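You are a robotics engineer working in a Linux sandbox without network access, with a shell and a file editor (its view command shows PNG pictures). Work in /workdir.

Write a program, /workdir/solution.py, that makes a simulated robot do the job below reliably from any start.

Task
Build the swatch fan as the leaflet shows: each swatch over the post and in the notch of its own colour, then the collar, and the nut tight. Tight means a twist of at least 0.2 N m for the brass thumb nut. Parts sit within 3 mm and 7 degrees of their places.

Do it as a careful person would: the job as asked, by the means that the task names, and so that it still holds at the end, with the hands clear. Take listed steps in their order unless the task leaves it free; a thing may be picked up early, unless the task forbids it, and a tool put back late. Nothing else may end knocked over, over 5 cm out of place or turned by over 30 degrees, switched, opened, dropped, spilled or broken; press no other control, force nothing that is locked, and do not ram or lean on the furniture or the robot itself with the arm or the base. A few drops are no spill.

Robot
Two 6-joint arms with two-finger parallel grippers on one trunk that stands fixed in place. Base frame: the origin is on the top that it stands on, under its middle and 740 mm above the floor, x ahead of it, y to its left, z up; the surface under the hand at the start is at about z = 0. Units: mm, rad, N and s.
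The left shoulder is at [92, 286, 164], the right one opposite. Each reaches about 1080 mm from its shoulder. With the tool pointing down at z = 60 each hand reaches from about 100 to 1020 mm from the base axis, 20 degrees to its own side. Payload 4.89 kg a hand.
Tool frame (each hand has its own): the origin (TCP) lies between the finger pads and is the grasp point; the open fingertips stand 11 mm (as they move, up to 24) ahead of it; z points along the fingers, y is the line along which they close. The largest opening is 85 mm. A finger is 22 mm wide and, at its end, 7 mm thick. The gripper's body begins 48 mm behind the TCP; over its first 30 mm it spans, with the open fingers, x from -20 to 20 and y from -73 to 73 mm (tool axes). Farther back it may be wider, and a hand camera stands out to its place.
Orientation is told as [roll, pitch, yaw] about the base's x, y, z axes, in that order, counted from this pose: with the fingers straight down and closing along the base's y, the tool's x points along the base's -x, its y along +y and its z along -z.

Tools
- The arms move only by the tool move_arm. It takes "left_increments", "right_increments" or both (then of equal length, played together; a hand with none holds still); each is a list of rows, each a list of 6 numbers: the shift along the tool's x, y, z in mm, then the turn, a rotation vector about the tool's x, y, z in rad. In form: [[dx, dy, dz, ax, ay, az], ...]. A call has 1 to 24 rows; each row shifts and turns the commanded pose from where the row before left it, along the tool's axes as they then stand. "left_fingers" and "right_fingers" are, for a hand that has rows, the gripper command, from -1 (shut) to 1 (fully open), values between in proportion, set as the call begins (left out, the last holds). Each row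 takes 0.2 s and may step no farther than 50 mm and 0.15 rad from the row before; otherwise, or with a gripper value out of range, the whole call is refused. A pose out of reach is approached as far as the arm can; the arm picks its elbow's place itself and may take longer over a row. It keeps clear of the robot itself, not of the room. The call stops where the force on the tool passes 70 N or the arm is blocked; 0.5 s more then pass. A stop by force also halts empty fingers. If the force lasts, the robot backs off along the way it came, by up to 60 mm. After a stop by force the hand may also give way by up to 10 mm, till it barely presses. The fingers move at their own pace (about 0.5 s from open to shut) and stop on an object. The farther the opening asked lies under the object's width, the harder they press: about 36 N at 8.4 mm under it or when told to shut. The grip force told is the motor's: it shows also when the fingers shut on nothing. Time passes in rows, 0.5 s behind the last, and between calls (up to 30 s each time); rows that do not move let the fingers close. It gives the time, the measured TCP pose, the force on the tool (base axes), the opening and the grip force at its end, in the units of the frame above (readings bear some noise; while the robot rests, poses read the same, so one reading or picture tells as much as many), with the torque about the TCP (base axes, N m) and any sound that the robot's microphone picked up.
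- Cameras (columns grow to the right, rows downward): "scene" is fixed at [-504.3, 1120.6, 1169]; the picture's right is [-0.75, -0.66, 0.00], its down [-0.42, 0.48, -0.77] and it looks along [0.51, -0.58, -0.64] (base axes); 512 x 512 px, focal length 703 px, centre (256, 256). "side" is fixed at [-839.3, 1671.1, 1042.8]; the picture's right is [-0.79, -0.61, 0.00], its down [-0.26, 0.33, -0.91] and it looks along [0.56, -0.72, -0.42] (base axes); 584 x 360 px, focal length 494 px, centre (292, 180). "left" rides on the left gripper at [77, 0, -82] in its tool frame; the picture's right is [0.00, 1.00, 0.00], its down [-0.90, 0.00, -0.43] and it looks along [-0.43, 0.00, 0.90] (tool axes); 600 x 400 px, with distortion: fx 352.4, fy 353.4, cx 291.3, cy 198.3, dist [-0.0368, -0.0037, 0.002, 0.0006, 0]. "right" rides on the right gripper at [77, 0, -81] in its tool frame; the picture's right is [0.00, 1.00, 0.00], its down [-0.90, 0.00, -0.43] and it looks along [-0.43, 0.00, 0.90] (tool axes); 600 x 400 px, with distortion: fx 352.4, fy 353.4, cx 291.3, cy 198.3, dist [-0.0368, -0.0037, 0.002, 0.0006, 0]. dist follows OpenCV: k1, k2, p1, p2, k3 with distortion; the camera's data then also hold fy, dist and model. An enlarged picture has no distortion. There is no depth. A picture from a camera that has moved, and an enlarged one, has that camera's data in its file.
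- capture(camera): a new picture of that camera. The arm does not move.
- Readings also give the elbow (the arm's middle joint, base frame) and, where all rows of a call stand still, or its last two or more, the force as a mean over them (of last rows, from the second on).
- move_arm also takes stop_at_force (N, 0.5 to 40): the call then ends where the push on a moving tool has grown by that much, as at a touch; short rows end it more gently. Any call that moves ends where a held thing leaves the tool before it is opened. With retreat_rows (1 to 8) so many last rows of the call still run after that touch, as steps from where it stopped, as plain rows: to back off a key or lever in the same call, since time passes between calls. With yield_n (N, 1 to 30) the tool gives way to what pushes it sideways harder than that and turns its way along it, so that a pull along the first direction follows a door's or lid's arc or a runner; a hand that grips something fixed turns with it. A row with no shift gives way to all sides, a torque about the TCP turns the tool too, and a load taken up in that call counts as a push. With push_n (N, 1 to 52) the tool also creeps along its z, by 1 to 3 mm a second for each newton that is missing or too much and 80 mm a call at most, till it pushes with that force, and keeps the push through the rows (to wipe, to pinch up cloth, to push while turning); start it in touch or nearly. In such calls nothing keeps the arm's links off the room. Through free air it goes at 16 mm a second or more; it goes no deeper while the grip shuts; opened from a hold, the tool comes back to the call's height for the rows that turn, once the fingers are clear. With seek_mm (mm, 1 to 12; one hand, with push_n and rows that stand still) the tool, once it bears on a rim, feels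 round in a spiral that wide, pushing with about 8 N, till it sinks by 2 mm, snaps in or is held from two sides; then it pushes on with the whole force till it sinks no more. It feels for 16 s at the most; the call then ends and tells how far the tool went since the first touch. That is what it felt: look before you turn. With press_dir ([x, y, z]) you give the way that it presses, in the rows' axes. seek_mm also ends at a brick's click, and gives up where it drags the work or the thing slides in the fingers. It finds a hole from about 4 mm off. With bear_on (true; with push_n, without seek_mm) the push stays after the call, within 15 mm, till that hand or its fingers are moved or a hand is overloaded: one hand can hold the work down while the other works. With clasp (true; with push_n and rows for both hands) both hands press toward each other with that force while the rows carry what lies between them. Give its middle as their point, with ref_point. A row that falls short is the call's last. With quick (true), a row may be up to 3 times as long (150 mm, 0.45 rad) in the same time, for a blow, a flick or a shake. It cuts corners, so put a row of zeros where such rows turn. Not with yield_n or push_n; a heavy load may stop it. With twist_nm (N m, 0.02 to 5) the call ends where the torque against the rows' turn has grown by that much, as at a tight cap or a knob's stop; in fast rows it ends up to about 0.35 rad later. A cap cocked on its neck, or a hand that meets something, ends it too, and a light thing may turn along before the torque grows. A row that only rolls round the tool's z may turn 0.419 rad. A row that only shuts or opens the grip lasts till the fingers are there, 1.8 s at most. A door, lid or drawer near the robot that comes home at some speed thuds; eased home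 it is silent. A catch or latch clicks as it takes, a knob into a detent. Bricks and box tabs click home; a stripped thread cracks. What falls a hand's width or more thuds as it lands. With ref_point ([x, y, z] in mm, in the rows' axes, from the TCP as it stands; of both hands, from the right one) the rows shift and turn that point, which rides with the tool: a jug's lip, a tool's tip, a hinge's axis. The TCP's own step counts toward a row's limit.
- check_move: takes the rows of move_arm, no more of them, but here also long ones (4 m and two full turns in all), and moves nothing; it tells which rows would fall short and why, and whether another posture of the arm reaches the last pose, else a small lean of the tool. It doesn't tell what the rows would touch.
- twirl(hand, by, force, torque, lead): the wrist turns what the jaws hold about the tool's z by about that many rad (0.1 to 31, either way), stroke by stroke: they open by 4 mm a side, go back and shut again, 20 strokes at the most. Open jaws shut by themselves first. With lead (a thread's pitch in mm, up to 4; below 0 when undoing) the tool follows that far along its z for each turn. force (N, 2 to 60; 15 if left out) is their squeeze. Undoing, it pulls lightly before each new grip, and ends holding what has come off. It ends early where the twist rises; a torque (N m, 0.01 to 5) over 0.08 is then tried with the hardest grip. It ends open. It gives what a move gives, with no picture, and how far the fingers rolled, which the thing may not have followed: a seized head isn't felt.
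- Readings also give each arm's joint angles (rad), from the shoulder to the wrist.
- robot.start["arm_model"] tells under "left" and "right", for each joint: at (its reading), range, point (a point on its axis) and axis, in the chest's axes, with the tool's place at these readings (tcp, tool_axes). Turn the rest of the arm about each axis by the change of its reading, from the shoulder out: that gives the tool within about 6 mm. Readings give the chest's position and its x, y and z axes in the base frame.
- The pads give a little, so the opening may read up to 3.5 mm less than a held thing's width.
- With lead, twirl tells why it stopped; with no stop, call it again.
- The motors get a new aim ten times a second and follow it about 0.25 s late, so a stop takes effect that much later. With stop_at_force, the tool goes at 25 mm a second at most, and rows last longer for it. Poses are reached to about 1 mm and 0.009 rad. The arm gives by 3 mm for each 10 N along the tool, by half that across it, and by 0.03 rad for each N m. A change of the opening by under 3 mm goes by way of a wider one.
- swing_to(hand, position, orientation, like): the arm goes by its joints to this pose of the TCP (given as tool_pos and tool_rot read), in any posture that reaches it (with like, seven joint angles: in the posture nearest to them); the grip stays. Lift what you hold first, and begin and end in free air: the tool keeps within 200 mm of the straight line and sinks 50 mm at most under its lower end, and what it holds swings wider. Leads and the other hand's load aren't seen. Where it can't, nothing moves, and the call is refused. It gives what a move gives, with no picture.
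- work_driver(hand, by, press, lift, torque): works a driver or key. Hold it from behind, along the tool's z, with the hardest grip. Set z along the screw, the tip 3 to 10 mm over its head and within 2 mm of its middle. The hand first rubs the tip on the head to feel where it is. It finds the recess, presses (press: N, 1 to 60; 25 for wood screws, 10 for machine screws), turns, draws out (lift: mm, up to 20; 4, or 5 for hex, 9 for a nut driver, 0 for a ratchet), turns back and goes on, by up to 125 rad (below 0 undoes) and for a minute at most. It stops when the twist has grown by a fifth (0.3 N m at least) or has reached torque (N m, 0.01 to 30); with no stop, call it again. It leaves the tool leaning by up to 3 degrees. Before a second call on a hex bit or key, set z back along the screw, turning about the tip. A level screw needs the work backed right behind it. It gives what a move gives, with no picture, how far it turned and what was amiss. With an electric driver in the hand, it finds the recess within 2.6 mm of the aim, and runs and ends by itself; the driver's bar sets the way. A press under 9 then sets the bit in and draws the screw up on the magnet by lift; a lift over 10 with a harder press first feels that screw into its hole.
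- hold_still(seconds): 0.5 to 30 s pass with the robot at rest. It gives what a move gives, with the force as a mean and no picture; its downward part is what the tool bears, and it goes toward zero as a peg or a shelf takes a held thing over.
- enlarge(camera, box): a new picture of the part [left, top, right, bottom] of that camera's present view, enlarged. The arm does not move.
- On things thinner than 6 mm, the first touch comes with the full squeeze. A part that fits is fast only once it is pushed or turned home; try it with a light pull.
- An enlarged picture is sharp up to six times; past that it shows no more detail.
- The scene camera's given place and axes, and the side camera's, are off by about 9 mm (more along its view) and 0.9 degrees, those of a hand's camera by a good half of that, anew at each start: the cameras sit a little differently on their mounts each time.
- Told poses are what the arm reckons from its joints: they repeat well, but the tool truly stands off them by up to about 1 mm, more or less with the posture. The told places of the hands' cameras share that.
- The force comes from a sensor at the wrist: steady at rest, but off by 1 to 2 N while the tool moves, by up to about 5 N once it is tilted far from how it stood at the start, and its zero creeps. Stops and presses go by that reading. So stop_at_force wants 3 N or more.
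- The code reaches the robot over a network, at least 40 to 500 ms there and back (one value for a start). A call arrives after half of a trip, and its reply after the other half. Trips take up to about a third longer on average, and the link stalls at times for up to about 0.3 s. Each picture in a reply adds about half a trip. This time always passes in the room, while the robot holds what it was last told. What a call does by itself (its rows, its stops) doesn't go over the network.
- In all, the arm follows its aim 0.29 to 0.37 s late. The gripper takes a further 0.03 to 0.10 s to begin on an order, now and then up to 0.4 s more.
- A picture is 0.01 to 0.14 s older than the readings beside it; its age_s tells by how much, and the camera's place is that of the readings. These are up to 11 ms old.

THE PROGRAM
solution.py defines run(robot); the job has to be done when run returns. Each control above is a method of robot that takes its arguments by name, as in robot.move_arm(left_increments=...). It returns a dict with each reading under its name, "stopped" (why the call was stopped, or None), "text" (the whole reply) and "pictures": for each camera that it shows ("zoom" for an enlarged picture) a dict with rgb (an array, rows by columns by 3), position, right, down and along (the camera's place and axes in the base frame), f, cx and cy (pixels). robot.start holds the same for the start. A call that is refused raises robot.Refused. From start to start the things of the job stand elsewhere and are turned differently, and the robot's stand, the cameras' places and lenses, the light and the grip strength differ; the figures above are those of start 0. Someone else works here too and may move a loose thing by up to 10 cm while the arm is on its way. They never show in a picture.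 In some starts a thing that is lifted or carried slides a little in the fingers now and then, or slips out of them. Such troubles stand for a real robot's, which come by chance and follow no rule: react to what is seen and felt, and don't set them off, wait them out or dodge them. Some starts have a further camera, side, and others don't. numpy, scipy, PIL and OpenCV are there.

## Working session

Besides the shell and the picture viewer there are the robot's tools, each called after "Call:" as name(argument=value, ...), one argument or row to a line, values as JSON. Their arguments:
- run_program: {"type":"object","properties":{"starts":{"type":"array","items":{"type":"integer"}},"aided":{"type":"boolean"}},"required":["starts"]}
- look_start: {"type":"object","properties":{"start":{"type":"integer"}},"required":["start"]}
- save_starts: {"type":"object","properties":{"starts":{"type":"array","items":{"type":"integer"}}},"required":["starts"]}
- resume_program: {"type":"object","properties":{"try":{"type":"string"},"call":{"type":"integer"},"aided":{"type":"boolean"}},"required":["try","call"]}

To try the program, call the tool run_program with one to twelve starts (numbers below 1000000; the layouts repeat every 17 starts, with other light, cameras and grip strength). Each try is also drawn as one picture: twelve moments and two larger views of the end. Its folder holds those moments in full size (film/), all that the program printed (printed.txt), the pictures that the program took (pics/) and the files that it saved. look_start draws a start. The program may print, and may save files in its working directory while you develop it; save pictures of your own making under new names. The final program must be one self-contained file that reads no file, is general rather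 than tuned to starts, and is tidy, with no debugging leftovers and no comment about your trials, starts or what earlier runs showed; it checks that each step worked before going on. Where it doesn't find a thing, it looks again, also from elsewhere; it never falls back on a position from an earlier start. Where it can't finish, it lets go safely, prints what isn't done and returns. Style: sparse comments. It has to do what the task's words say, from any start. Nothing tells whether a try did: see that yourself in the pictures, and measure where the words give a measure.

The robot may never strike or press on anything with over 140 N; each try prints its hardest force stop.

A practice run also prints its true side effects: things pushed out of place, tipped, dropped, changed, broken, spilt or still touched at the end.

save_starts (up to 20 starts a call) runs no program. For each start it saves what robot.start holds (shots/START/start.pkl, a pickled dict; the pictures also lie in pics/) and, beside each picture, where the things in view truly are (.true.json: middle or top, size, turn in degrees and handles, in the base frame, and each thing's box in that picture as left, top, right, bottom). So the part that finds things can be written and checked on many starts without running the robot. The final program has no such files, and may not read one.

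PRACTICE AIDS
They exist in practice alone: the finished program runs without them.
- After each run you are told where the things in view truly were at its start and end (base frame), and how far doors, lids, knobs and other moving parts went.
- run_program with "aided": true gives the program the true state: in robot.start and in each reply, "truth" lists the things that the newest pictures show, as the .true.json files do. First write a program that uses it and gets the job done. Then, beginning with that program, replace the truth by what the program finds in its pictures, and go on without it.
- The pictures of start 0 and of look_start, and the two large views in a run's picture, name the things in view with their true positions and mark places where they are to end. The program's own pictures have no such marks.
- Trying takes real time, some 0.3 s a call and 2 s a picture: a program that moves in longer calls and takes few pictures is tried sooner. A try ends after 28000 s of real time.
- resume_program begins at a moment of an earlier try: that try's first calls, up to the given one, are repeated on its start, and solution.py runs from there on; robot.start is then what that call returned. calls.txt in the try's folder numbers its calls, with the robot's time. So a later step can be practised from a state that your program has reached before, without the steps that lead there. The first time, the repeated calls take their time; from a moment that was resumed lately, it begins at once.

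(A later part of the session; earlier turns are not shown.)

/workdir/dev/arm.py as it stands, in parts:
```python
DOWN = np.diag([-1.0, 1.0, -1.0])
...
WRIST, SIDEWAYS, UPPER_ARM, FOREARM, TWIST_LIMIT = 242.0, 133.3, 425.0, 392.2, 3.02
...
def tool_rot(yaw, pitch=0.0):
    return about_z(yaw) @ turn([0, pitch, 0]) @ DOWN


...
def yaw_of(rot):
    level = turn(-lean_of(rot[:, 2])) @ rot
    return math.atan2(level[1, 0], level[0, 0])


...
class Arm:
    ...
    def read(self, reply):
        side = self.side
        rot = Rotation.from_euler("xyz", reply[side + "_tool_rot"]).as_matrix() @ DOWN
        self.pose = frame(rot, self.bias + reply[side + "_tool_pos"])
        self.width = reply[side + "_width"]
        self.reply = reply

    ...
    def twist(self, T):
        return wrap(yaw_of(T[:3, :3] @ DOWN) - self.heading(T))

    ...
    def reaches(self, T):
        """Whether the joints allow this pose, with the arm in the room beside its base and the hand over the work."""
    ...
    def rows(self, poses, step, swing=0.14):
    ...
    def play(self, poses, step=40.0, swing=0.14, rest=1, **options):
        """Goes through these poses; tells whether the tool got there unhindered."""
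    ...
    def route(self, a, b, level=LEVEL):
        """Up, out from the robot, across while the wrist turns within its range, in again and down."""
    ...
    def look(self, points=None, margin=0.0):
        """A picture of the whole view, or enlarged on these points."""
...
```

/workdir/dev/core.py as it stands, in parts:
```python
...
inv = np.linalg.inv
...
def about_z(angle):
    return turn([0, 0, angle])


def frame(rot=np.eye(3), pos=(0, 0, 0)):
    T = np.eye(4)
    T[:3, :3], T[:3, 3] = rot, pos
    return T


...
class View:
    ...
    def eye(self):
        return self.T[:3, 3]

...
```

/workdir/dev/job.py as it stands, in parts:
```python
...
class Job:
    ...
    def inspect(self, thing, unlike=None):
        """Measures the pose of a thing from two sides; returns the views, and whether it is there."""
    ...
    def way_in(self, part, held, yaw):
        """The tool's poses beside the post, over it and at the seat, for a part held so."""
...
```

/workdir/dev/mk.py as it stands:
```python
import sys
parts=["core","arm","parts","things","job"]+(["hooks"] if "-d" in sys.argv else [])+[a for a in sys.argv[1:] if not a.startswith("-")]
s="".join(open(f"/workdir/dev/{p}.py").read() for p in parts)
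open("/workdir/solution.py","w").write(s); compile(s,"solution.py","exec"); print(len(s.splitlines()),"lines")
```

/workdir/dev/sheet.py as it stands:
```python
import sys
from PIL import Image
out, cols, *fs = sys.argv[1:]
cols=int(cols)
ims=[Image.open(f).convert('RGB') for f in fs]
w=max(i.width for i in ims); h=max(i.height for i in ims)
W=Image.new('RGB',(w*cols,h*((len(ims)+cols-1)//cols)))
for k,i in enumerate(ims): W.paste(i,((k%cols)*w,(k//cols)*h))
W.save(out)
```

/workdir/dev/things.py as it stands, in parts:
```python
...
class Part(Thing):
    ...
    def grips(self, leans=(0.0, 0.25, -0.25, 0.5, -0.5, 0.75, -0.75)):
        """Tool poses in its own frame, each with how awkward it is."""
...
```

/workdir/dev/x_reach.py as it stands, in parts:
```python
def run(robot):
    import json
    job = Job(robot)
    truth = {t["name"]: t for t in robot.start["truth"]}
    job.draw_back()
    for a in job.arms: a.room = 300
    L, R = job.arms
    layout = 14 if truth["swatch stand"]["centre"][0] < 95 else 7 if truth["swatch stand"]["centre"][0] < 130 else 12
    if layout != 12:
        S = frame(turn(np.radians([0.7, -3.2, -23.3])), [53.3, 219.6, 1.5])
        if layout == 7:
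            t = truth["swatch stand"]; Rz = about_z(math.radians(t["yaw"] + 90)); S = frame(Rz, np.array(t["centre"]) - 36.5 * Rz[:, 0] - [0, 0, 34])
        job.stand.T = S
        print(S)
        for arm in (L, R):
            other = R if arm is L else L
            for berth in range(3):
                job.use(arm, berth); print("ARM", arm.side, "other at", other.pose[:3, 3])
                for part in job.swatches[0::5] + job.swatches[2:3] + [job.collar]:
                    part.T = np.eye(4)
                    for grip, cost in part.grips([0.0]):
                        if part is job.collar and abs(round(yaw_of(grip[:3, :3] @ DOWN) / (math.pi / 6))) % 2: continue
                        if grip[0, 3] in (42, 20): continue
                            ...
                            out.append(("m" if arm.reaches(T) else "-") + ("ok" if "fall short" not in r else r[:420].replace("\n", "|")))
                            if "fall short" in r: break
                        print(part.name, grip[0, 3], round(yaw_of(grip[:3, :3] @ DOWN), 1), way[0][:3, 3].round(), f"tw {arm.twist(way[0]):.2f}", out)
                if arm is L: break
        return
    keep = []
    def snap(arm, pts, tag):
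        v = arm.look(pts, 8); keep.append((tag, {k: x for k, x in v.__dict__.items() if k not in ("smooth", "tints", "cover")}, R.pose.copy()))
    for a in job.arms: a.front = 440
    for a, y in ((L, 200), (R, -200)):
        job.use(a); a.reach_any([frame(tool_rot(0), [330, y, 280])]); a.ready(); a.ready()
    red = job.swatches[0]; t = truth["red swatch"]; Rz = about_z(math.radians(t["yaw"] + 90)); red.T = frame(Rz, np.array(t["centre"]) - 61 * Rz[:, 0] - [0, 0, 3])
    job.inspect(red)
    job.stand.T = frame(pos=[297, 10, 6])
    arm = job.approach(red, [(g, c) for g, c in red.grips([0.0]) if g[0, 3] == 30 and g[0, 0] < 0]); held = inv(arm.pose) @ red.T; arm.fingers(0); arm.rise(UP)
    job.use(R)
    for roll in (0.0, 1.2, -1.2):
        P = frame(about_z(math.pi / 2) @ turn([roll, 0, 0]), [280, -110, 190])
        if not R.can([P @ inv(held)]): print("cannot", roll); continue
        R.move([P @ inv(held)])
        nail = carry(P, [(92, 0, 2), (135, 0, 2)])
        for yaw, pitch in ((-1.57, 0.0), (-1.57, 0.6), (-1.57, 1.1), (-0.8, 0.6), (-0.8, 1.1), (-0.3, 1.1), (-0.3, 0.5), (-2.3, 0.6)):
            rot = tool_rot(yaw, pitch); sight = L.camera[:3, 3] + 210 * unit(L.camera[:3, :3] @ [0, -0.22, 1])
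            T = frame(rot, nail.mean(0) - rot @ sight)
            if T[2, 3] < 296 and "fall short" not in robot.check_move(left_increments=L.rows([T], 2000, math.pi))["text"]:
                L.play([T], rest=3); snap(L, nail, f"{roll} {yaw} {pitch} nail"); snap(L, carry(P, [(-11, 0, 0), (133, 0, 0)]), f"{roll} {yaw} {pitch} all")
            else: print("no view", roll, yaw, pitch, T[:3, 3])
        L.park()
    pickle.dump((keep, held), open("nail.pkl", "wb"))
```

Call:
run_program(
  starts=[14,7,12],
  aided=true,
)

```text
start 14: the program ran to its end; ended at 29 s after 107 calls; force stops 0; side effects: none; picture: runs/030_start14/film.png
truly, at the start (base frame, mm): swatch stand middle [85.0, 205.0, 38.0], turned -113.0 degrees; red swatch middle [301.0, -154.0, 18.0], turned -90.0 degrees; orange swatch middle [304.0, 286.0, 18.0], turned -90.0 degrees; yellow swatch middle [300.0, -274.0, 18.0], turned -90.0 degrees; green swatch middle [305.0, 346.0, 18.0], turned -90.0 degrees; blue swatch middle [301.0, -214.0, 18.0], turned -90.0 degrees; purple swatch middle [304.0, 226.0, 18.0], turned -90.0 degrees; brass thumb nut middle [337.0, -47.0, 13.0], turned -54.0 degrees; swatch fan leaflet middle [543.0, 6.0, 133.0], turned -91.0 degrees; grey work board middle [272.0, 37.0, 8.0], turned -90.0 degrees
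truly, at the end (base frame, mm): swatch stand middle [85.0, 205.0, 38.0], turned -113.0 degrees; red swatch middle [301.0, -154.0, 18.0], turned -90.0 degrees; orange swatch middle [304.0, 286.0, 18.0], turned -90.0 degrees; yellow swatch middle [300.0, -274.0, 18.0], turned -90.0 degrees; green swatch middle [305.0, 346.0, 18.0], turned -90.0 degrees; blue swatch middle [301.0, -214.0, 18.0], turned -90.0 degrees; purple swatch middle [304.0, 226.0, 18.0], turned -90.0 degrees; steel collar middle [104.0, -31.0, 4.0], turned -65.0 degrees; brass thumb nut middle [337.0, -47.0, 13.0], turned -54.0 degrees; swatch fan leaflet middle [543.0, 6.0, 133.0], turned -91.0 degrees
r arm; short by 126.0 mm and 0.0 rad; no clear posture reaches the last pose from here; it does with the tool turned by [0.506, 0.157, 0.035] rad about the base axes)']
purple swatch 54.0 3.1 [ 59. 265. 101.] tw 0.47 ['mright hand would fall short: row 6, 7, 8 (row 6: the arm would meet the other arm; short by 15.0 mm and 0.035 rad; no clear posture reaches the last pose from here)']
yellow swatch 30.0 0.0 [100. 207. 103.] tw -1.55 ['mright hand would fall short: row 6, 7, 8 (row 6: the arm would meet the other arm; short by 14.0 mm and 0.017 rad; no clear posture reaches the last pose from here)']
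yellow swatch 30.0 3.1 [ 14. 252.  98.] tw 1.45 ['mright hand would fall short: row 7, 8 (row 7: the arm would meet the other arm; short by 210.0 mm and 0.0 rad; no clear posture reaches the last pose from here)']
yellow swatch 54.0 0.0 [123. 202. 105.] tw -1.51 ['mright hand would fall short: row 6, 7, 8 (row 6: the arm would meet the other arm; short by 10.0 mm and 0.0 rad; no clear posture reaches the last pose from here)']
yellow swatch 54.0 3.1 [ 14. 252.  98.] tw 1.45 ['mright hand would fall short: row 7, 8 (row 7: the arm would meet the other arm; short by 210.0 mm and 0.0 rad; no clear posture reaches the last pose from here)']
collar 0.0 0.0 [ 84. 204. 105.] tw -1.75 ['mright hand would fall short: row 6, 7, 8 (row 6: the arm would meet the other arm; short by 15.0 mm and 0.017 rad; no clear posture reaches the last pose from here)']
collar 0.0 1.0 [ 80. 243. 104.] tw -0.72 ['mright hand would fall short: row 7, 8 (row 7: the arm would meet the other arm; short by 157.0 mm and 0.0 rad; no clear posture reaches the last pose from here)']
collar 0.0 2.1 [ 43. 259. 102.] tw 0.27 ['mright hand would fall short: row 6, 7, 8 (row 6: the arm would meet the other arm; short by 21.0 mm and 0.035 rad; no clear posture reaches the last pose from here)']
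collar 0.0 3.1 [ 11. 235. 100.] tw 1.27 ['mright hand would fall short: row 7, 8 (row 7: the arm would meet the other arm; short by 208.0 mm and 0.0 rad; no clear posture reaches the last pose from here)']
collar 0.0 -2.1 [ 16. 196. 101.] tw 2.33 ['mright hand would fall short: row 7, 8 (row 7: the arm would meet the other arm; short by 210.0 mm and 0.0 rad; no clear posture reaches the last pose from here)']
collar 0.0 -1.0 [ 52. 180. 103.] tw -2.84 ['mright hand would fall short: row 7, 8 (row 7: the arm would meet the other arm; short by 142.0 mm and 0.0 rad; no clear posture reaches the last pose from here)']

start 7: the program crashed; ended at 8 s after 4 calls; force stops 0; side effects: none; picture: runs/030_start7/film.png
truly, at the start (base frame, mm): swatch stand middle [109.0, 187.0, 37.0], turned -74.0 degrees; red swatch middle [362.0, -60.0, 18.0], turned -90.0 degrees; orange swatch middle [360.0, 380.0, 18.0], turned -90.0 degrees; yellow swatch middle [362.0, -180.0, 18.0], turned -90.0 degrees; green swatch middle [360.0, 440.0, 18.0], turned -90.0 degrees; blue swatch middle [362.0, -120.0, 18.0], turned -90.0 degrees; purple swatch middle [361.0, 320.0, 18.0], turned -90.0 degrees; steel collar middle [281.0, 504.0, 10.0], turned 83.0 degrees; brass thumb nut middle [211.0, -121.0, 13.0], turned -29.0 degrees; grey work board middle [330.0, 130.0, 8.0], turned -90.0 degrees; swatch fan leaflet middle [619.0, 119.0, 133.0], turned -90.0 degrees
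truly, at the end (base frame, mm): swatch stand middle [109.0, 187.0, 37.0], turned -74.0 degrees; red swatch middle [362.0, -60.0, 18.0], turned -90.0 degrees; orange swatch middle [360.0, 380.0, 18.0], turned -90.0 degrees; yellow swatch middle [362.0, -180.0, 18.0], turned -90.0 degrees; green swatch middle [360.0, 440.0, 18.0], turned -90.0 degrees; blue swatch middle [362.0, -120.0, 18.0], turned -90.0 degrees; purple swatch middle [361.0, 320.0, 18.0], turned -90.0 degrees; steel collar middle [281.0, 504.0, 10.0], turned 83.0 degrees; brass thumb nut middle [211.0, -121.0, 13.0], turned -29.0 degrees
[[  0.96  -0.28   0.    73.91]
 [  0.28   0.96   0.   176.94]
 [  0.     0.     1.     3.  ]
 [  0.     0.     0.     1.  ]]
[0 0s]    not arrived right (np.float64(152.35707908232348), np.float64(0.13555743558997768)) stopped in row 18 (right hand): the arm was blocked (forearm on something outside); the commanded pose is now the measured one
Traceback (most recent call last):
  File "solution.py", line 1468, in run
    job.use(arm, berth); print("ARM", arm.side, "other at", other.pose[:3, 3])
    ~~~~~~~^^^^^^^^^^^^
  File "solution.py", line 963, in use
    self.arms[arm is self.arms[0]].park(berth)
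    ~~~~~~~~~~~~~~~~~~~~~~~~~~~~~~~~~~~^^^^^^^
  File "solution.py", line 607, in park
    self.reach_any(berths)
    ~~~~~~~~~~~~~~^^^^^^^^
  File "solution.py", line 590, in reach_any
    self.travel(T)
    ~~~~~~~~~~~^^^
  File "solution.py", line 584, in travel
    self.move([up, up, *across, over, over, T], rest=2)
    ~~~~~~~~~^^^^^^^^^^^^^^^^^^^^^^^^^^^^^^^^^^^^^^^^^^
  File "solution.py", line 554, in move
    raise Setback(f"the {self.side} arm did not get through")
<run_path>.Setback: the right arm did not get through

start 12: the program crashed; ended at 34 s after 24 calls; force stops 0; side effects: none; picture: runs/030_start12/film.png
truly, at the start (base frame, mm): swatch stand middle [297.0, 10.0, 40.0], turned 30.0 degrees; red swatch middle [337.0, -214.0, 18.0], turned -88.0 degrees; orange swatch middle [322.0, 226.0, 18.0], turned -88.0 degrees; yellow swatch middle [341.0, -334.0, 18.0], turned -88.0 degrees; green swatch middle [320.0, 286.0, 18.0], turned -88.0 degrees; blue swatch middle [339.0, -274.0, 18.0], turned -88.0 degrees; purple swatch middle [324.0, 166.0, 18.0], turned -88.0 degrees; steel collar middle [154.0, 181.0, 10.0], turned 140.0 degrees; brass thumb nut middle [393.0, -173.0, 13.0], turned -13.0 degrees; swatch fan leaflet middle [593.0, -76.0, 133.0], turned -91.0 degrees; grey work board middle [299.0, -25.0, 8.0], turned -88.0 degrees
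truly, at the end (base frame, mm): swatch stand middle [297.0, 10.0, 40.0], turned 30.0 degrees; red swatch middle [337.0, -214.0, 18.0], turned -88.0 degrees; orange swatch middle [322.0, 226.0, 18.0], turned -88.0 degrees; yellow swatch middle [341.0, -334.0, 18.0], turned -88.0 degrees; green swatch middle [320.0, 286.0, 18.0], turned -88.0 degrees; blue swatch middle [339.0, -274.0, 18.0], turned -88.0 degrees; purple swatch middle [324.0, 166.0, 18.0], turned -88.0 degrees; brass thumb nut middle [393.0, -173.0, 13.0], turned -13.0 degrees; swatch fan leaflet middle [593.0, -76.0, 133.0], turned -91.0 degrees; grey work board middle [299.0, -25.0, 8.0], turned -88.0 degrees; folded purple t-shirt middle [222.0, 758.0, 29.0], turned -89.0 degrees
[0 0s] camera left 1.0 [-0.25 -4.22 -1.42] [ 0.16 -0.19  0.37]
[0 0s] camera right 0.99 [0.76 1.38 8.29] [-0.28 -0.41  0.12]
[0 0s] #1 match red swatch x1 q=0.81 [ 274.67 -215.32   17.17] [ 0.01 -0.    1.92]  cpu 0.3
[0 0s] #2 match red swatch x2 q=0.70 [ 274.75 -215.3    16.17] [0.4  0.1  1.88]  cpu 0.3
Traceback (most recent call last):
ValueError: not enough values to unpack (expected 2, got 0)

During handling of the above exception, another exception occurred:

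Traceback (most recent call last):
  File "solution.py", line 1491, in run
    job.inspect(red)
    ~~~~~~~~~~~^^^^^
  File "solution.py", line 1052, in inspect
    if thing is not self.stand and self.at_post(thing):
                                   ~~~~~~~~~~~~^^^^^^^
  File "solution.py", line 1059, in at_post
    return norm(carry(inv(self.stand.T), part.T[:3, 3])[:2]) < 12
                      ~~~^^^^^^^^^^^^^^
numpy.linalg.LinAlgError: 0-dimensional array given. Array must be at least two-dimensional
```

```bash
cd /workdir; sed 's/hand would fall short//; s/no clear posture reaches the last pose from here/NCP/' runs/030_start14/printed.txt | cut -c1-260 | head -64
```

```text
[[  0.92   0.39  -0.06  53.3 ]
 [ -0.4    0.92  -0.   219.6 ]
 [  0.05   0.02   1.     1.5 ]
 [  0.     0.     0.     1.  ]]
ARM left other at [ 473.4 -493.9  248.9]
red swatch 30.0 0.0 [ 96. 244. 103.] tw 1.07 ["-left : row 7, 8 (row 7: the arm would meet the robot's body; short by 45.0 mm and 0.0 rad; NCP; it does with the tool turned by [0.227, 0.122, 0.017] rad about the base axes)"]
red swatch 30.0 3.1 [  1. 223.  98.] tw -1.44 ["mleft : row 7, 8 (row 7: the arm would meet the robot's body; short by 106.0 mm and 0.0 rad; another posture of the arm reaches the last pose)"]
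red swatch 54.0 0.0 [117. 255. 104.] tw 0.89 ["-left : row 7, 8 (row 7: the arm would meet the robot's body; short by 35.0 mm and 0.0 rad; NCP; it does with the tool turned by [0.227, 0.122, 0.017] rad about the base axes)"]
red swatch 54.0 3.1 [  1. 223.  98.] tw -1.44 ["mleft : row 7, 8 (row 7: the arm would meet the robot's body; short by 106.0 mm and 0.0 rad; another posture of the arm reaches the last pose)"]
purple swatch 30.0 0.0 [ 63. 168. 101.] tw -0.22 ['mok', 'mok', 'mok']
purple swatch 30.0 3.1 [ 59. 265. 101.] tw 2.51 ["-left : row 7, 8 (row 7: the arm would meet the robot's body; short by 142.0 mm and 0.0 rad; NCP; it does with the tool turned by [0.07, -0.244, 0.0] rad about the base axes)"]
purple swatch 54.0 0.0 [ 70. 145. 101.] tw -0.20 ['mok', 'mok', 'mok']
purple swatch 54.0 3.1 [ 59. 265. 101.] tw 2.51 ["-left : row 7, 8 (row 7: the arm would meet the robot's body; short by 142.0 mm and 0.0 rad; NCP; it does with the tool turned by [0.07, -0.244, 0.0] rad about the base axes)"]
yellow swatch 30.0 0.0 [100. 207. 103.] tw 0.55 ['mok', 'mok', "mleft : row 8 (row 8: the arm would meet the robot's body; short by 28.0 mm and 0.0 rad; NCP; it does with the tool turned by [0.227, 0.14, 0.017] rad about the base axes)"]
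yellow swatch 30.0 3.1 [ 14. 252.  98.] tw -2.31 ["-left : row 7, 8 (row 7: the arm would meet the robot's body; short by 133.0 mm and 0.157 rad; NCP; it does with the tool turned by [0.262, -0.052, 0.017] rad about the base axes)"]
yellow swatch 54.0 0.0 [123. 202. 105.] tw 0.48 ['mok', 'mok', "mleft : row 8 (row 8: the arm would meet the robot's body; short by 10.0 mm and 0.0 rad; NCP; it does with the tool turned by [0.052, 0.262, 0.0] rad about the base axes)"]
yellow swatch 54.0 3.1 [ 14. 252.  98.] tw -2.31 ["-left : row 7, 8 (row 7: the arm would meet the robot's body; short by 133.0 mm and 0.157 rad; NCP; it does with the tool turned by [0.262, -0.052, 0.017] rad about the base axes)"]
collar 0.0 0.0 [ 84. 204. 105.] tw 0.45 ['mok', "mleft : row 7, 8 (row 7: the arm would meet the robot's body; short by 76.0 mm and 0.0 rad; NCP; it does with the tool turned by [0.244, 0.105, 0.017] rad about the base axes)"]
collar 0.0 1.0 [ 80. 243. 104.] tw 1.33 ["-left : row 7, 8 (row 7: the arm would meet the robot's body; short by 77.0 mm and 0.0 rad; NCP; it does with the tool turned by [0.262, -0.035, 0.017] rad about the base axes)"]
collar 0.0 2.1 [ 43. 259. 102.] tw 2.50 ["-left : row 7, 8 (row 7: the arm would meet the robot's body; short by 156.0 mm and 0.0 rad; NCP; it does with the tool turned by [0.035, -0.262, 0.0] rad about the base axes)"]
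collar 0.0 3.1 [ 11. 235. 100.] tw -2.40 ['-ok', 'mok', 'mok']
collar 0.0 -2.1 [ 16. 196. 101.] tw -1.29 ['mok', "mleft : row 7, 8 (row 7: the arm would meet the robot's body; short by 65.0 mm and 0.0 rad; NCP; it does with the tool turned by [0.209, 0.157, 0.017] rad about the base axes)"]
collar 0.0 -1.0 [ 52. 180. 103.] tw -0.38 ['mok', "mleft : row 8 (row 8: the arm would meet the robot's body; short by 6.0 mm and 0.0 rad; NCP; it does with the tool turned by [0.157, 0.209, 0.017] rad about the base axes)"]
ARM right other at [473.7 493.9 249.2]
red swatch 30.0 0.0 [ 96. 244. 103.] tw -0.87 ['mright : row 6, 7, 8 (row 6: the arm would meet the other arm; short by 43.0 mm and 0.0 rad; NCP)']
red swatch 30.0 3.1 [  1. 223.  98.] tw 2.13 ['mright : row 6, 7, 8 (row 6: the arm would meet the other arm; short by 22.0 mm and 0.087 rad; NCP; it does with the tool turned by [0.227, -0.471, 0.017] rad about the base axes)']
red swatch 54.0 0.0 [117. 255. 104.] tw -0.84 ['mright : row 6, 7, 8 (row 6: the arm would meet the other arm; short by 51.0 mm and 0.0 rad; NCP)']
red swatch 54.0 3.1 [  1. 223.  98.] tw 2.13 ['mright : row 6, 7, 8 (row 6: the arm would meet the other arm; short by 22.0 mm and 0.087 rad; NCP; it does with the tool turned by [0.227, -0.471, 0.017] rad about the base axes)']
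purple swatch 30.0 0.0 [ 63. 168. 101.] tw -2.64 ['mright : row 7, 8 (row 7: the arm would meet the other arm; short by 174.0 mm and 0.0 rad; NCP; it does with the tool turned by [0.244, 0.07, 0.017] rad about the base axes)']
purple swatch 30.0 3.1 [ 59. 265. 101.] tw 0.47 ['mright : row 6, 7, 8 (row 6: the arm would meet the other arm; short by 35.0 mm and 0.07 rad; NCP)']
purple swatch 54.0 0.0 [ 70. 145. 101.] tw -2.62 ['mright : row 7, 8 (row 7: the arm would meet the other arm; short by 153.0 mm and 0.0 rad; another posture of the arm reaches the last pose)']
purple swatch 54.0 3.1 [ 59. 265. 101.] tw 0.47 ['mright : row 6, 7, 8 (row 6: the arm would meet the other arm; short by 35.0 mm and 0.07 rad; NCP)']
yellow swatch 30.0 0.0 [100. 207. 103.] tw -1.55 ['mright : row 6, 7, 8 (row 6: the arm would meet the other arm; short by 28.0 mm and 0.017 rad; NCP)']
yellow swatch 30.0 3.1 [ 14. 252.  98.] tw 1.45 ['mright : row 6, 7, 8 (row 6: the arm would meet the other arm; short by 26.0 mm and 0.087 rad; NCP; it does with the tool turned by [0.279, -0.454, 0.017] rad about the base axes)']
yellow swatch 54.0 0.0 [123. 202. 105.] tw -1.51 ['mright : row 6, 7, 8 (row 6: the arm would meet the other arm; short by 22.0 mm and 0.017 rad; NCP)']
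yellow swatch 54.0 3.1 [ 14. 252.  98.] tw 1.45 ['mright : row 6, 7, 8 (row 6: the arm would meet the other arm; short by 26.0 mm and 0.087 rad; NCP; it does with the tool turned by [0.279, -0.454, 0.017] rad about the base axes)']
collar 0.0 0.0 [ 84. 204. 105.] tw -1.75 ['mright : row 6, 7, 8 (row 6: the arm would meet the other arm; short by 35.0 mm and 0.035 rad; NCP)']
collar 0.0 1.0 [ 80. 243. 104.] tw -0.72 ['mright : row 6, 7, 8 (row 6: the arm would meet the other arm; short by 49.0 mm and 0.017 rad; NCP)']
collar 0.0 2.1 [ 43. 259. 102.] tw 0.27 ['mright : row 6, 7, 8 (row 6: the arm would meet the other arm; short by 41.0 mm and 0.07 rad; NCP)']
collar 0.0 3.1 [ 11. 235. 100.] tw 1.27 ['mright : row 6, 7, 8 (row 6: the arm would meet the other arm; short by 12.0 mm and 0.035 rad; NCP; it does with the tool turned by [0.244, -0.105, 0.017] rad about the base axes)']
collar 0.0 -2.1 [ 16. 196. 101.] tw 2.33 ['mright : row 6, 7, 8 (row 6: the arm would meet the other arm; short by 7.0 mm and 0.035 rad; NCP; it does with the tool turned by [0.524, -0.07, 0.035] rad about the base axes)']
collar 0.0 -1.0 [ 52. 180. 103.] tw -2.84 ['mright : row 7, 8 (row 7: the arm would meet the other arm; short by 173.0 mm and 0.0 rad; NCP; it does with the tool turned by [0.524, 0.052, 0.035] rad about the base axes)']
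ARM right other at [294.6 768.7 249.5]
red swatch 30.0 0.0 [ 96. 244. 103.] tw -0.87 ['mright : row 6, 7, 8 (row 6: the arm would meet the other arm; short by 22.0 mm and 0.0 rad; another posture of the arm reaches the last pose)']
red swatch 30.0 3.1 [  1. 223.  98.] tw 2.13 ['mright : row 7, 8 (row 7: the arm would meet the other arm; short by 239.0 mm and 0.0 rad; another posture of the arm reaches the last pose)']
red swatch 54.0 0.0 [117. 255. 104.] tw -0.84 ['mright : row 6, 7, 8 (row 6: the arm would meet the other arm; short by 33.0 mm and 0.0 rad; another posture of the arm reaches the last pose)']
red swatch 54.0 3.1 [  1. 223.  98.] tw 2.13 ['mright : row 7, 8 (row 7: the arm would meet the other arm; short by 239.0 mm and 0.0 rad; another posture of the arm reaches the last pose)']
purple swatch 30.0 0.0 [ 63. 168. 101.] tw -2.64 ['mok', 'mright : row 7 (row 7: the arm would meet the other arm; short by 165.0 mm and 0.0 rad; another posture of the arm reaches the last pose)']
purple swatch 30.0 3.1 [ 59. 265. 101.] tw 0.47 ['mright : row 6, 7, 8 (row 6: the arm would meet the other arm; short by 26.0 mm and 0.052 rad; another posture of the arm reaches the last pose)']
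purple swatch 54.0 0.0 [ 70. 145. 101.] tw -2.62 ['mok', 'mok', 'mok']
purple swatch 54.0 3.1 [ 59. 265. 101.] tw 0.47 ['mright : row 6, 7, 8 (row 6: the arm would meet the other arm; short by 26.0 mm and 0.052 rad; another posture of the arm reaches the last pose)']
yellow swatch 30.0 0.0 [100. 207. 103.] tw -1.55 ['mok', 'mok', 'mok']
yellow swatch 30.0 3.1 [ 14. 252.  98.] tw 1.45 ['mright : row 6, 7, 8 (row 6: the arm would meet the other arm; short by 18.0 mm and 0.052 rad; another posture of the arm reaches the last pose)']
yellow swatch 54.0 0.0 [123. 202. 105.] tw -1.51 ['mok', 'mok', 'mok']
yellow swatch 54.0 3.1 [ 14. 252.  98.] tw 1.45 ['mright : row 6, 7, 8 (row 6: the arm would meet the other arm; short by 18.0 mm and 0.052 rad; another posture of the arm reaches the last pose)']
collar 0.0 0.0 [ 84. 204. 105.] tw -1.75 ['mok', 'mright : row 7, 8 (row 7: the arm would meet the other arm; short by 152.0 mm and 0.0 rad; another posture of the arm reaches the last pose)']
collar 0.0 1.0 [ 80. 243. 104.] tw -0.72 ['mright : row 6, 7, 8 (row 6: the arm would meet the other arm; short by 21.0 mm and 0.0 rad; another posture of the arm reaches the last pose)']
collar 0.0 2.1 [ 43. 259. 102.] tw 0.27 ['mright : row 6, 7, 8 (row 6: the arm would meet the other arm; short by 23.0 mm and 0.035 rad; another posture of the arm reaches the last pose)']
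collar 0.0 3.1 [ 11. 235. 100.] tw 1.27 ['mright : row 7, 8 (row 7: the arm would meet the other arm; short by 223.0 mm and 0.0 rad; another posture of the arm reaches the last pose)']
collar 0.0 -2.1 [ 16. 196. 101.] tw 2.33 ['mok', 'mok', 'mok']
collar 0.0 -1.0 [ 52. 180. 103.] tw -2.84 ['mok', 'mright : row 6, 7, 8 (row 6: the arm would meet the other arm; short by 24.0 mm and 0.07 rad; another posture of the arm reaches the last pose)']
ARM right other at [479.4 390.2 249.2]
red swatch 30.0 0.0 [ 96. 244. 103.] tw -0.87 ['mright : row 7, 8 (row 7: the arm would meet the other arm; short by 132.0 mm and 0.0 rad; NCP)']
red swatch 30.0 3.1 [  1. 223.  98.] tw 2.13 ['mright : row 7, 8 (row 7: the arm would meet the other arm; short by 225.0 mm and 0.0 rad; NCP)']
```

```bash
cd /workdir
python3 - <<'EOF'
s=open('/workdir/dev/x_reach.py').read()
s=s.replace("    for a in job.arms: a.room = 300\n    L, R = job.arms\n","    L, R = job.arms; L.room = 500\n")
a=s.index("        for arm in (L, R):"); b=s.index("        return\n")
s=s[:a]+'''        print(robot.start["arm_model"]["left"]["range"])
        for heading in (0.5, 1.3, 1.8, 2.3, None):
            arm = R if heading else L
            if heading:
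                T = frame(tool_rot(heading), np.r_[(L.base + 400 * about_z(heading - math.asin(SIDEWAYS / 400))[:, 0])[:2], 250])
                if not L.play([T]): print("left cannot", heading); continue
            else:
                for h in (1.8, 1.3, 0.5): L.play([frame(tool_rot(h), np.r_[(L.base + 400 * about_z(h - math.asin(SIDEWAYS / 400))[:, 0])[:2], 250])])
            print("HEADING", heading)
            for part in job.swatches + [job.collar]:
                part.T = np.eye(4); out = []
                for grip, cost in part.grips([0.0]):
                    if part is job.collar and abs(round(yaw_of(grip[:3, :3] @ DOWN) / (math.pi / 6))) % 2: continue
                    if grip[0, 3] in (42, 20, 54) or (part is not job.collar and grip[0, 0] > 0): continue
                    way = job.way_in(part, inv(grip), 0.0)
                    r = robot.check_move(**{arm.side + "_increments": arm.rows(arm.route(arm.aim, way[0]) + way[1:], 2000, math.pi)})["text"]
                    out.append(f"tw {arm.twist(way[0]):.1f} " + "".join("m" if arm.reaches(T) else "-" for T in way) + (" ok" if "fall short" not in r else r[r.index("short:") + 6:][:75].replace("the arm would meet", "")))
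                print("  ", part.name, out)
'''+s[b:]
s=s.replace("    job.inspect(red)\n    job.stand.T = frame(pos=[297, 10, 6])\n","    job.stand.T = frame(pos=[297, 10, 6])\n    job.inspect(red)\n")
s=s.replace("    for a in job.arms: a.front = 440\n","    for a in job.arms: a.front = 440\n    R.room = 100; job.bound = lambda t: None\n")
s=s.replace("""L.play([T], rest=3); snap(""","""L.play([T], rest=3); L.look(); snap(""")
open('/workdir/dev/x_reach.py','w').write(s)
EOF
python3 dev/mk.py -d x_reach
```

```text
1507 lines
```

Call:
run_program(
  starts=[14,7,12],
  aided=true,
)

```text
start 14: the program ran to its end; ended at 21 s after 69 calls; force stops 0; side effects: none; picture: runs/031_start14/film.png
truly, at the start (base frame, mm): swatch stand middle [85.0, 205.0, 38.0], turned -113.0 degrees; red swatch middle [301.0, -154.0, 18.0], turned -90.0 degrees; orange swatch middle [304.0, 286.0, 18.0], turned -90.0 degrees; yellow swatch middle [300.0, -274.0, 18.0], turned -90.0 degrees; green swatch middle [305.0, 346.0, 18.0], turned -90.0 degrees; blue swatch middle [301.0, -214.0, 18.0], turned -90.0 degrees; purple swatch middle [304.0, 226.0, 18.0], turned -90.0 degrees; brass thumb nut middle [337.0, -47.0, 13.0], turned -54.0 degrees; swatch fan leaflet middle [543.0, 6.0, 133.0], turned -91.0 degrees; grey work board middle [272.0, 37.0, 8.0], turned -90.0 degrees
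truly, at the end (base frame, mm): swatch stand middle [85.0, 205.0, 38.0], turned -113.0 degrees; red swatch middle [301.0, -154.0, 18.0], turned -90.0 degrees; orange swatch middle [304.0, 286.0, 18.0], turned -90.0 degrees; yellow swatch middle [300.0, -274.0, 18.0], turned -90.0 degrees; green swatch middle [305.0, 346.0, 18.0], turned -90.0 degrees; blue swatch middle [301.0, -214.0, 18.0], turned -90.0 degrees; purple swatch middle [304.0, 226.0, 18.0], turned -90.0 degrees; steel collar middle [104.0, -31.0, 4.0], turned -65.0 degrees; brass thumb nut middle [337.0, -47.0, 13.0], turned -54.0 degrees; grey work board middle [272.0, 37.0, 8.0], turned -90.0 degrees; swatch fan leaflet middle [543.0, 6.0, 133.0], turned -91.0 degrees
row 6:  the other arm; short by 31.0', 'tw -0.7 mmm row 6, 7, 8, 9, 10 (row 6:  the other arm; short by 39.0', 'tw 0.3 mmm row 6, 7, 8, 9, 10 (row 6:  the other arm; short by 55.0', 'tw 1.3 mmm row 6, 7, 8, 9, 10 (row 6:  the other arm; short by 8.0 ', 'tw 2.3 mmm row 6, 7, 8, 9, 10 (row 6:  the other arm; short by 6.0 ', 'tw -2.8 mmm row 7, 8, 9, 10 (row 7:  the other arm; short by 172.0 m']
HEADING 1.3
   red swatch ['tw -0.9 mmm row 6, 7, 8, 9, 10 (row 6:  the other arm; short by 27.0']
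   orange swatch ['tw -1.2 mmm row 6, 7, 8, 9, 10 (row 6:  the other arm; short by 8.0 ']
   yellow swatch ['tw -1.5 mmm ok']
   green swatch ['tw -1.9 mmm ok']
   blue swatch ['tw -2.3 mmm ok']
   purple swatch ['tw -2.6 mmm ok']
   collar ['tw -1.7 mmm ok', 'tw -0.7 mmm row 6, 7, 8, 9, 10 (row 6:  the other arm; short by 27.0', 'tw 0.3 mmm row 6, 7, 8, 9, 10 (row 6:  the other arm; short by 25.0', 'tw 1.3 mmm row 7, 8, 9, 10 (row 7:  the other arm; short by 226.0 m', 'tw 2.3 mmm ok', 'tw -2.8 mmm ok']
HEADING 1.8
   red swatch ['tw -0.9 mmm ok']
   orange swatch ['tw -1.2 mmm ok']
   yellow swatch ['tw -1.5 mmm ok']
   green swatch ['tw -1.9 mmm ok']
   blue swatch ['tw -2.3 mmm ok']
   purple swatch ['tw -2.6 mmm ok']
   collar ['tw -1.7 mmm ok', 'tw -0.7 mmm ok', 'tw 0.3 mmm ok', 'tw 1.3 mmm ok', 'tw 2.3 mmm ok', 'tw -2.8 mmm ok']
HEADING 2.3
   red swatch ['tw -0.9 mmm ok']
   orange swatch ['tw -1.2 mmm ok']
   yellow swatch ['tw -1.5 mmm ok']
   green swatch ['tw -1.9 mmm ok']
   blue swatch ['tw -2.3 mmm ok']
   purple swatch ['tw -2.6 mmm ok']
   collar ['tw -1.7 mmm ok', 'tw -0.7 mmm ok', 'tw 0.3 mmm ok', 'tw 1.3 mmm ok', 'tw 2.3 mmm ok', 'tw -2.8 mmm ok']
HEADING None
   red swatch ["tw 1.1 --- row 7, 8, 9, 10 (row 7:  the robot's body; short by 44.0"]
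   orange swatch ["tw 0.8 mmm row 10 (row 10:  the robot's body; short by 27.0 mm and "]
   yellow swatch ["tw 0.5 mmm row 10 (row 10:  the robot's body; short by 26.0 mm and "]
   green swatch ["tw 0.3 mmm row 10 (row 10:  the robot's body; short by 36.0 mm and "]
   blue swatch ['tw 0.0 mmm ok']
   purple swatch ['tw -0.2 mmm ok']
   collar ["tw 0.5 mmm row 9, 10 (row 9:  the robot's body; short by 19.0 mm an", "tw 1.3 -mm row 7, 8, 9, 10 (row 7:  the robot's body; short by 77.0", "tw 2.5 -mm row 7, 8, 9, 10 (row 7:  the robot's body; short by 156.", 'tw -2.4 mmm ok', "tw -1.3 mmm row 9, 10 (row 9:  the robot's body; short by 5.0 mm and", "tw -0.4 mmm row 10 (row 10:  the robot's body; short by 26.0 mm and "]

start 7: the program ran to its end; ended at 34 s after 69 calls; force stops 0; side effects: none; picture: runs/031_start7/film.png
truly, at the start (base frame, mm): swatch stand middle [109.0, 187.0, 37.0], turned -74.0 degrees; red swatch middle [362.0, -60.0, 18.0], turned -90.0 degrees; orange swatch middle [360.0, 380.0, 18.0], turned -90.0 degrees; yellow swatch middle [362.0, -180.0, 18.0], turned -90.0 degrees; green swatch middle [360.0, 440.0, 18.0], turned -90.0 degrees; blue swatch middle [362.0, -120.0, 18.0], turned -90.0 degrees; purple swatch middle [361.0, 320.0, 18.0], turned -90.0 degrees; steel collar middle [281.0, 504.0, 10.0], turned 83.0 degrees; brass thumb nut middle [211.0, -121.0, 13.0], turned -29.0 degrees; grey work board middle [330.0, 130.0, 8.0], turned -90.0 degrees; swatch fan leaflet middle [619.0, 119.0, 133.0], turned -90.0 degrees
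truly, at the end (base frame, mm): swatch stand middle [109.0, 187.0, 37.0], turned -74.0 degrees; red swatch middle [362.0, -60.0, 18.0], turned -90.0 degrees; orange swatch middle [360.0, 380.0, 18.0], turned -90.0 degrees; yellow swatch middle [362.0, -180.0, 18.0], turned -90.0 degrees; green swatch middle [360.0, 440.0, 18.0], turned -90.0 degrees; blue swatch middle [362.0, -120.0, 18.0], turned -90.0 degrees; purple swatch middle [361.0, 320.0, 18.0], turned -90.0 degrees; steel collar middle [281.0, 504.0, 10.0], turned 83.0 degrees; brass thumb nut middle [211.0, -121.0, 13.0], turned -29.0 degrees; grey work board middle [330.0, 130.0, 8.0], turned -90.0 degrees; swatch fan leaflet middle [619.0, 119.0, 133.0], turned -90.0 degrees
-0.8 mmm row 6, 7, 8, 9, 10 (row 6:  the other arm; short by 5.0 ']
   green swatch ['tw -1.1 mmm row 7, 8, 9, 10 (row 7:  the other arm; short by 89.0 mm']
   blue swatch ['tw -1.5 mmm row 7, 8, 9, 10 (row 7:  the other arm; short by 50.0 mm']
   purple swatch ['tw -1.8 mmm row 7, 8, 9, 10 (row 7:  the other arm; short by 97.0 mm']
   collar ['tw -1.0 mmm row 7, 8, 9, 10 (row 7:  the other arm; short by 117.0 m', 'tw 0.0 mmm row 6, 7, 8, 9, 10 (row 6:  the other arm; short by 22.0', 'tw 1.0 mmm row 7, 8, 9, 10 (row 7:  the other arm; short by 178.0 m', 'tw 2.0 mmm row 7, 8, 9, 10 (row 7:  the other arm; short by 174.0 m', 'tw -3.1 --- row 7, 8, 9, 10 (row 7:  the other arm; short by 100.0 m', 'tw -2.0 mmm row 7, 8, 9, 10 (row 7:  the other arm; short by 126.0 m']
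HEADING 1.3
   red swatch ['tw -0.2 mmm ok']
   orange swatch ['tw -0.5 mmm ok']
   yellow swatch ['tw -0.8 mmm ok']
   green swatch ['tw -1.1 mmm ok']
   blue swatch ['tw -1.5 mmm ok']
   purple swatch ['tw -1.8 mmm ok']
   collar ['tw -1.0 mmm ok', 'tw 0.0 mmm ok', 'tw 1.0 mmm ok', 'tw 2.0 mmm ok', 'tw -3.1 --- row 7, 8, 9, 10 (row 7: joint 6 at its end (1 is at the shoulder); short b', 'tw -2.0 mmm ok']
HEADING 1.8
   red swatch ['tw -0.2 mmm ok']
   orange swatch ['tw -0.5 mmm ok']
   yellow swatch ['tw -0.8 mmm ok']
   green swatch ['tw -1.1 mmm ok']
   blue swatch ['tw -1.5 mmm ok']
   purple swatch ['tw -1.8 mmm ok']
   collar ['tw -1.0 mmm ok', 'tw 0.0 mmm ok', 'tw 1.0 mmm ok', 'tw 2.0 mmm ok', 'tw -3.1 --- row 7, 8, 9, 10 (row 7: joint 6 at its end (1 is at the shoulder); short b', 'tw -2.0 mmm ok']
HEADING 2.3
   red swatch ['tw -0.2 mmm ok']
   orange swatch ['tw -0.5 mmm ok']
   yellow swatch ['tw -0.8 mmm ok']
   green swatch ['tw -1.1 mmm ok']
   blue swatch ['tw -1.5 mmm ok']
   purple swatch ['tw -1.8 mmm ok']
   collar ['tw -1.0 mmm ok', 'tw 0.0 mmm ok', 'tw 1.0 mmm ok', 'tw 2.0 mmm ok', 'tw -3.1 --- row 7, 8, 9, 10 (row 7: joint 6 at its end (1 is at the shoulder); short b', 'tw -2.0 mmm ok']
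HEADING None
   red swatch ["tw 1.8 mmm row 7, 8, 9, 10 (row 7:  the robot's body; short by 50.0"]
   orange swatch ["tw 1.4 mmm row 7, 8, 10 (row 7:  the robot's body; short by 9.0 mm "]
   yellow swatch ['tw 1.1 mmm ok']
   green swatch ['tw 0.8 mmm ok']
   blue swatch ['tw 0.5 mmm ok']
   purple swatch ['tw 0.3 mmm ok']
   collar ['tw 1.0 mmm ok', "tw 2.1 mmm row 7, 8 (row 7:  the robot's body; short by 25.0 mm and", 'tw -2.9 mmm ok', 'tw -1.7 mmm ok', 'tw -0.8 mmm ok', 'tw 0.1 mmm ok']

start 12: the program crashed; ended at 73 s after 63 calls; force stops 1, the hardest at 78 N; side effects: fan red is still touched; picture: runs/031_start12/film.png
truly, at the start (base frame, mm): swatch stand middle [297.0, 10.0, 40.0], turned 30.0 degrees; red swatch middle [337.0, -214.0, 18.0], turned -88.0 degrees; orange swatch middle [322.0, 226.0, 18.0], turned -88.0 degrees; yellow swatch middle [341.0, -334.0, 18.0], turned -88.0 degrees; green swatch middle [320.0, 286.0, 18.0], turned -88.0 degrees; blue swatch middle [339.0, -274.0, 18.0], turned -88.0 degrees; purple swatch middle [324.0, 166.0, 18.0], turned -88.0 degrees; steel collar middle [154.0, 181.0, 10.0], turned 140.0 degrees; brass thumb nut middle [393.0, -173.0, 13.0], turned -13.0 degrees; swatch fan leaflet middle [593.0, -76.0, 133.0], turned -91.0 degrees; grey work board middle [299.0, -25.0, 8.0], turned -88.0 degrees
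truly, at the end (base frame, mm): swatch stand middle [297.0, 10.0, 40.0], turned 30.0 degrees; red swatch middle [282.0, -61.0, 184.0], turned 10.0 degrees; orange swatch middle [322.0, 226.0, 18.0], turned -88.0 degrees; yellow swatch middle [341.0, -334.0, 18.0], turned -88.0 degrees; green swatch middle [320.0, 286.0, 18.0], turned -88.0 degrees; blue swatch middle [339.0, -274.0, 18.0], turned -88.0 degrees; purple swatch middle [324.0, 166.0, 18.0], turned -88.0 degrees; steel collar middle [154.0, 181.0, 10.0], turned 140.0 degrees; brass thumb nut middle [393.0, -173.0, 13.0], turned -13.0 degrees; grey work board middle [299.0, -25.0, 8.0], turned -88.0 degrees; swatch fan leaflet middle [593.0, -76.0, 133.0], turned -91.0 degrees; folded purple t-shirt middle [222.0, 758.0, 29.0], turned -89.0 degrees
[0 0s] camera left 1.0 [-0.22 -4.22 -1.45] [ 0.17 -0.21  0.38]
[0 0s] camera right 1.0 [0.74 1.37 8.29] [-0.28 -0.4   0.12]
[0 0s] #1 match red swatch x1 q=0.85 [ 274.61 -215.4    17.29] [ 0.   -0.    1.94]  cpu 0.3
[0 0s] #2 match red swatch x2 q=0.72 [ 274.69 -215.31   16.45] [0.11 0.28 1.83]  cpu 0.3
[0 0s] plan red swatch right berth 0 [30.   0.  22.9] [0. 0. 0.] twist -0.23 cpu 0.0
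[0 0s] #3 approach red swatch q=0.81 moved [ 0.19 -0.06 -0.25] [ 0.02 -0.1   0.03]
no view 0.0 -1.57 0.0 [280.87 -30.96 315.31]
no view 0.0 -1.57 0.6 [280.92 -94.56 274.32]
no view 0.0 -1.57 1.1 [ 280.95 -122.02  217.23]
[0 0s]    not arrived left (np.float64(15.043716305274906), np.float64(0.018949637778956262)) 
[0 0s]    not arrived left (np.float64(59.13176788083875), np.float64(0.3988302168462442)) stopped in row 3 (left hand): the force on the tool passed its limit at 78 N (the readings are from after the stop) (hand on the other arm); the comma
[0 0s]    not arrived left (np.float64(12.742814434854502), np.float64(0.019425716346178113)) stopped in row 7 (left hand): the arm was blocked (forearm on something outside); the commanded pose is now the measured one
no view 0.0 -2.3 0.6 [215.29 -70.19 274.32]
[0 0s]    not arrived right (np.float64(17.64534337018292), np.float64(0.1582778448699608)) 
Traceback (most recent call last):
  File "solution.py", line 1498, in run
    R.move([P @ inv(held)])
    ~~~~~~^^^^^^^^^^^^^^^^^
  File "solution.py", line 554, in move
    raise Setback(f"the {self.side} arm did not get through")
<run_path>.Setback: the right arm did not get through
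```

```bash
cd /workdir; ls runs/031_start12/pics/*.png | tail -22 | tr '\n' ' '; python3 dev/sheet.py /tmp/a.jpg 3 $(ls runs/031_start12/pics/*.png | grep -v scene | tail -12)
```

```text
runs/031_start12/pics/000_side.png runs/031_start12/pics/011_left.png runs/031_start12/pics/012_zoom.png runs/031_start12/pics/013_zoom.png runs/031_start12/pics/019_right.png runs/031_start12/pics/020_zoom.png runs/031_start12/pics/021_zoom.png runs/031_start12/pics/025_zoom.png runs/031_start12/pics/029_zoom.png runs/031_start12/pics/035_zoom.png runs/031_start12/pics/048_left.png runs/031_start12/pics/049_zoom.png runs/031_start12/pics/050_zoom.png runs/031_start12/pics/054_left.png runs/031_start12/pics/055_zoom.png runs/031_start12/pics/056_zoom.png runs/031_start12/pics/059_left.png runs/031_start12/pics/060_zoom.png runs/031_start12/pics/061_zoom.png runs/031_start12/pics/065_left.png runs/031_start12/pics/066_zoom.png runs/031_start12/pics/067_zoom.png 
```

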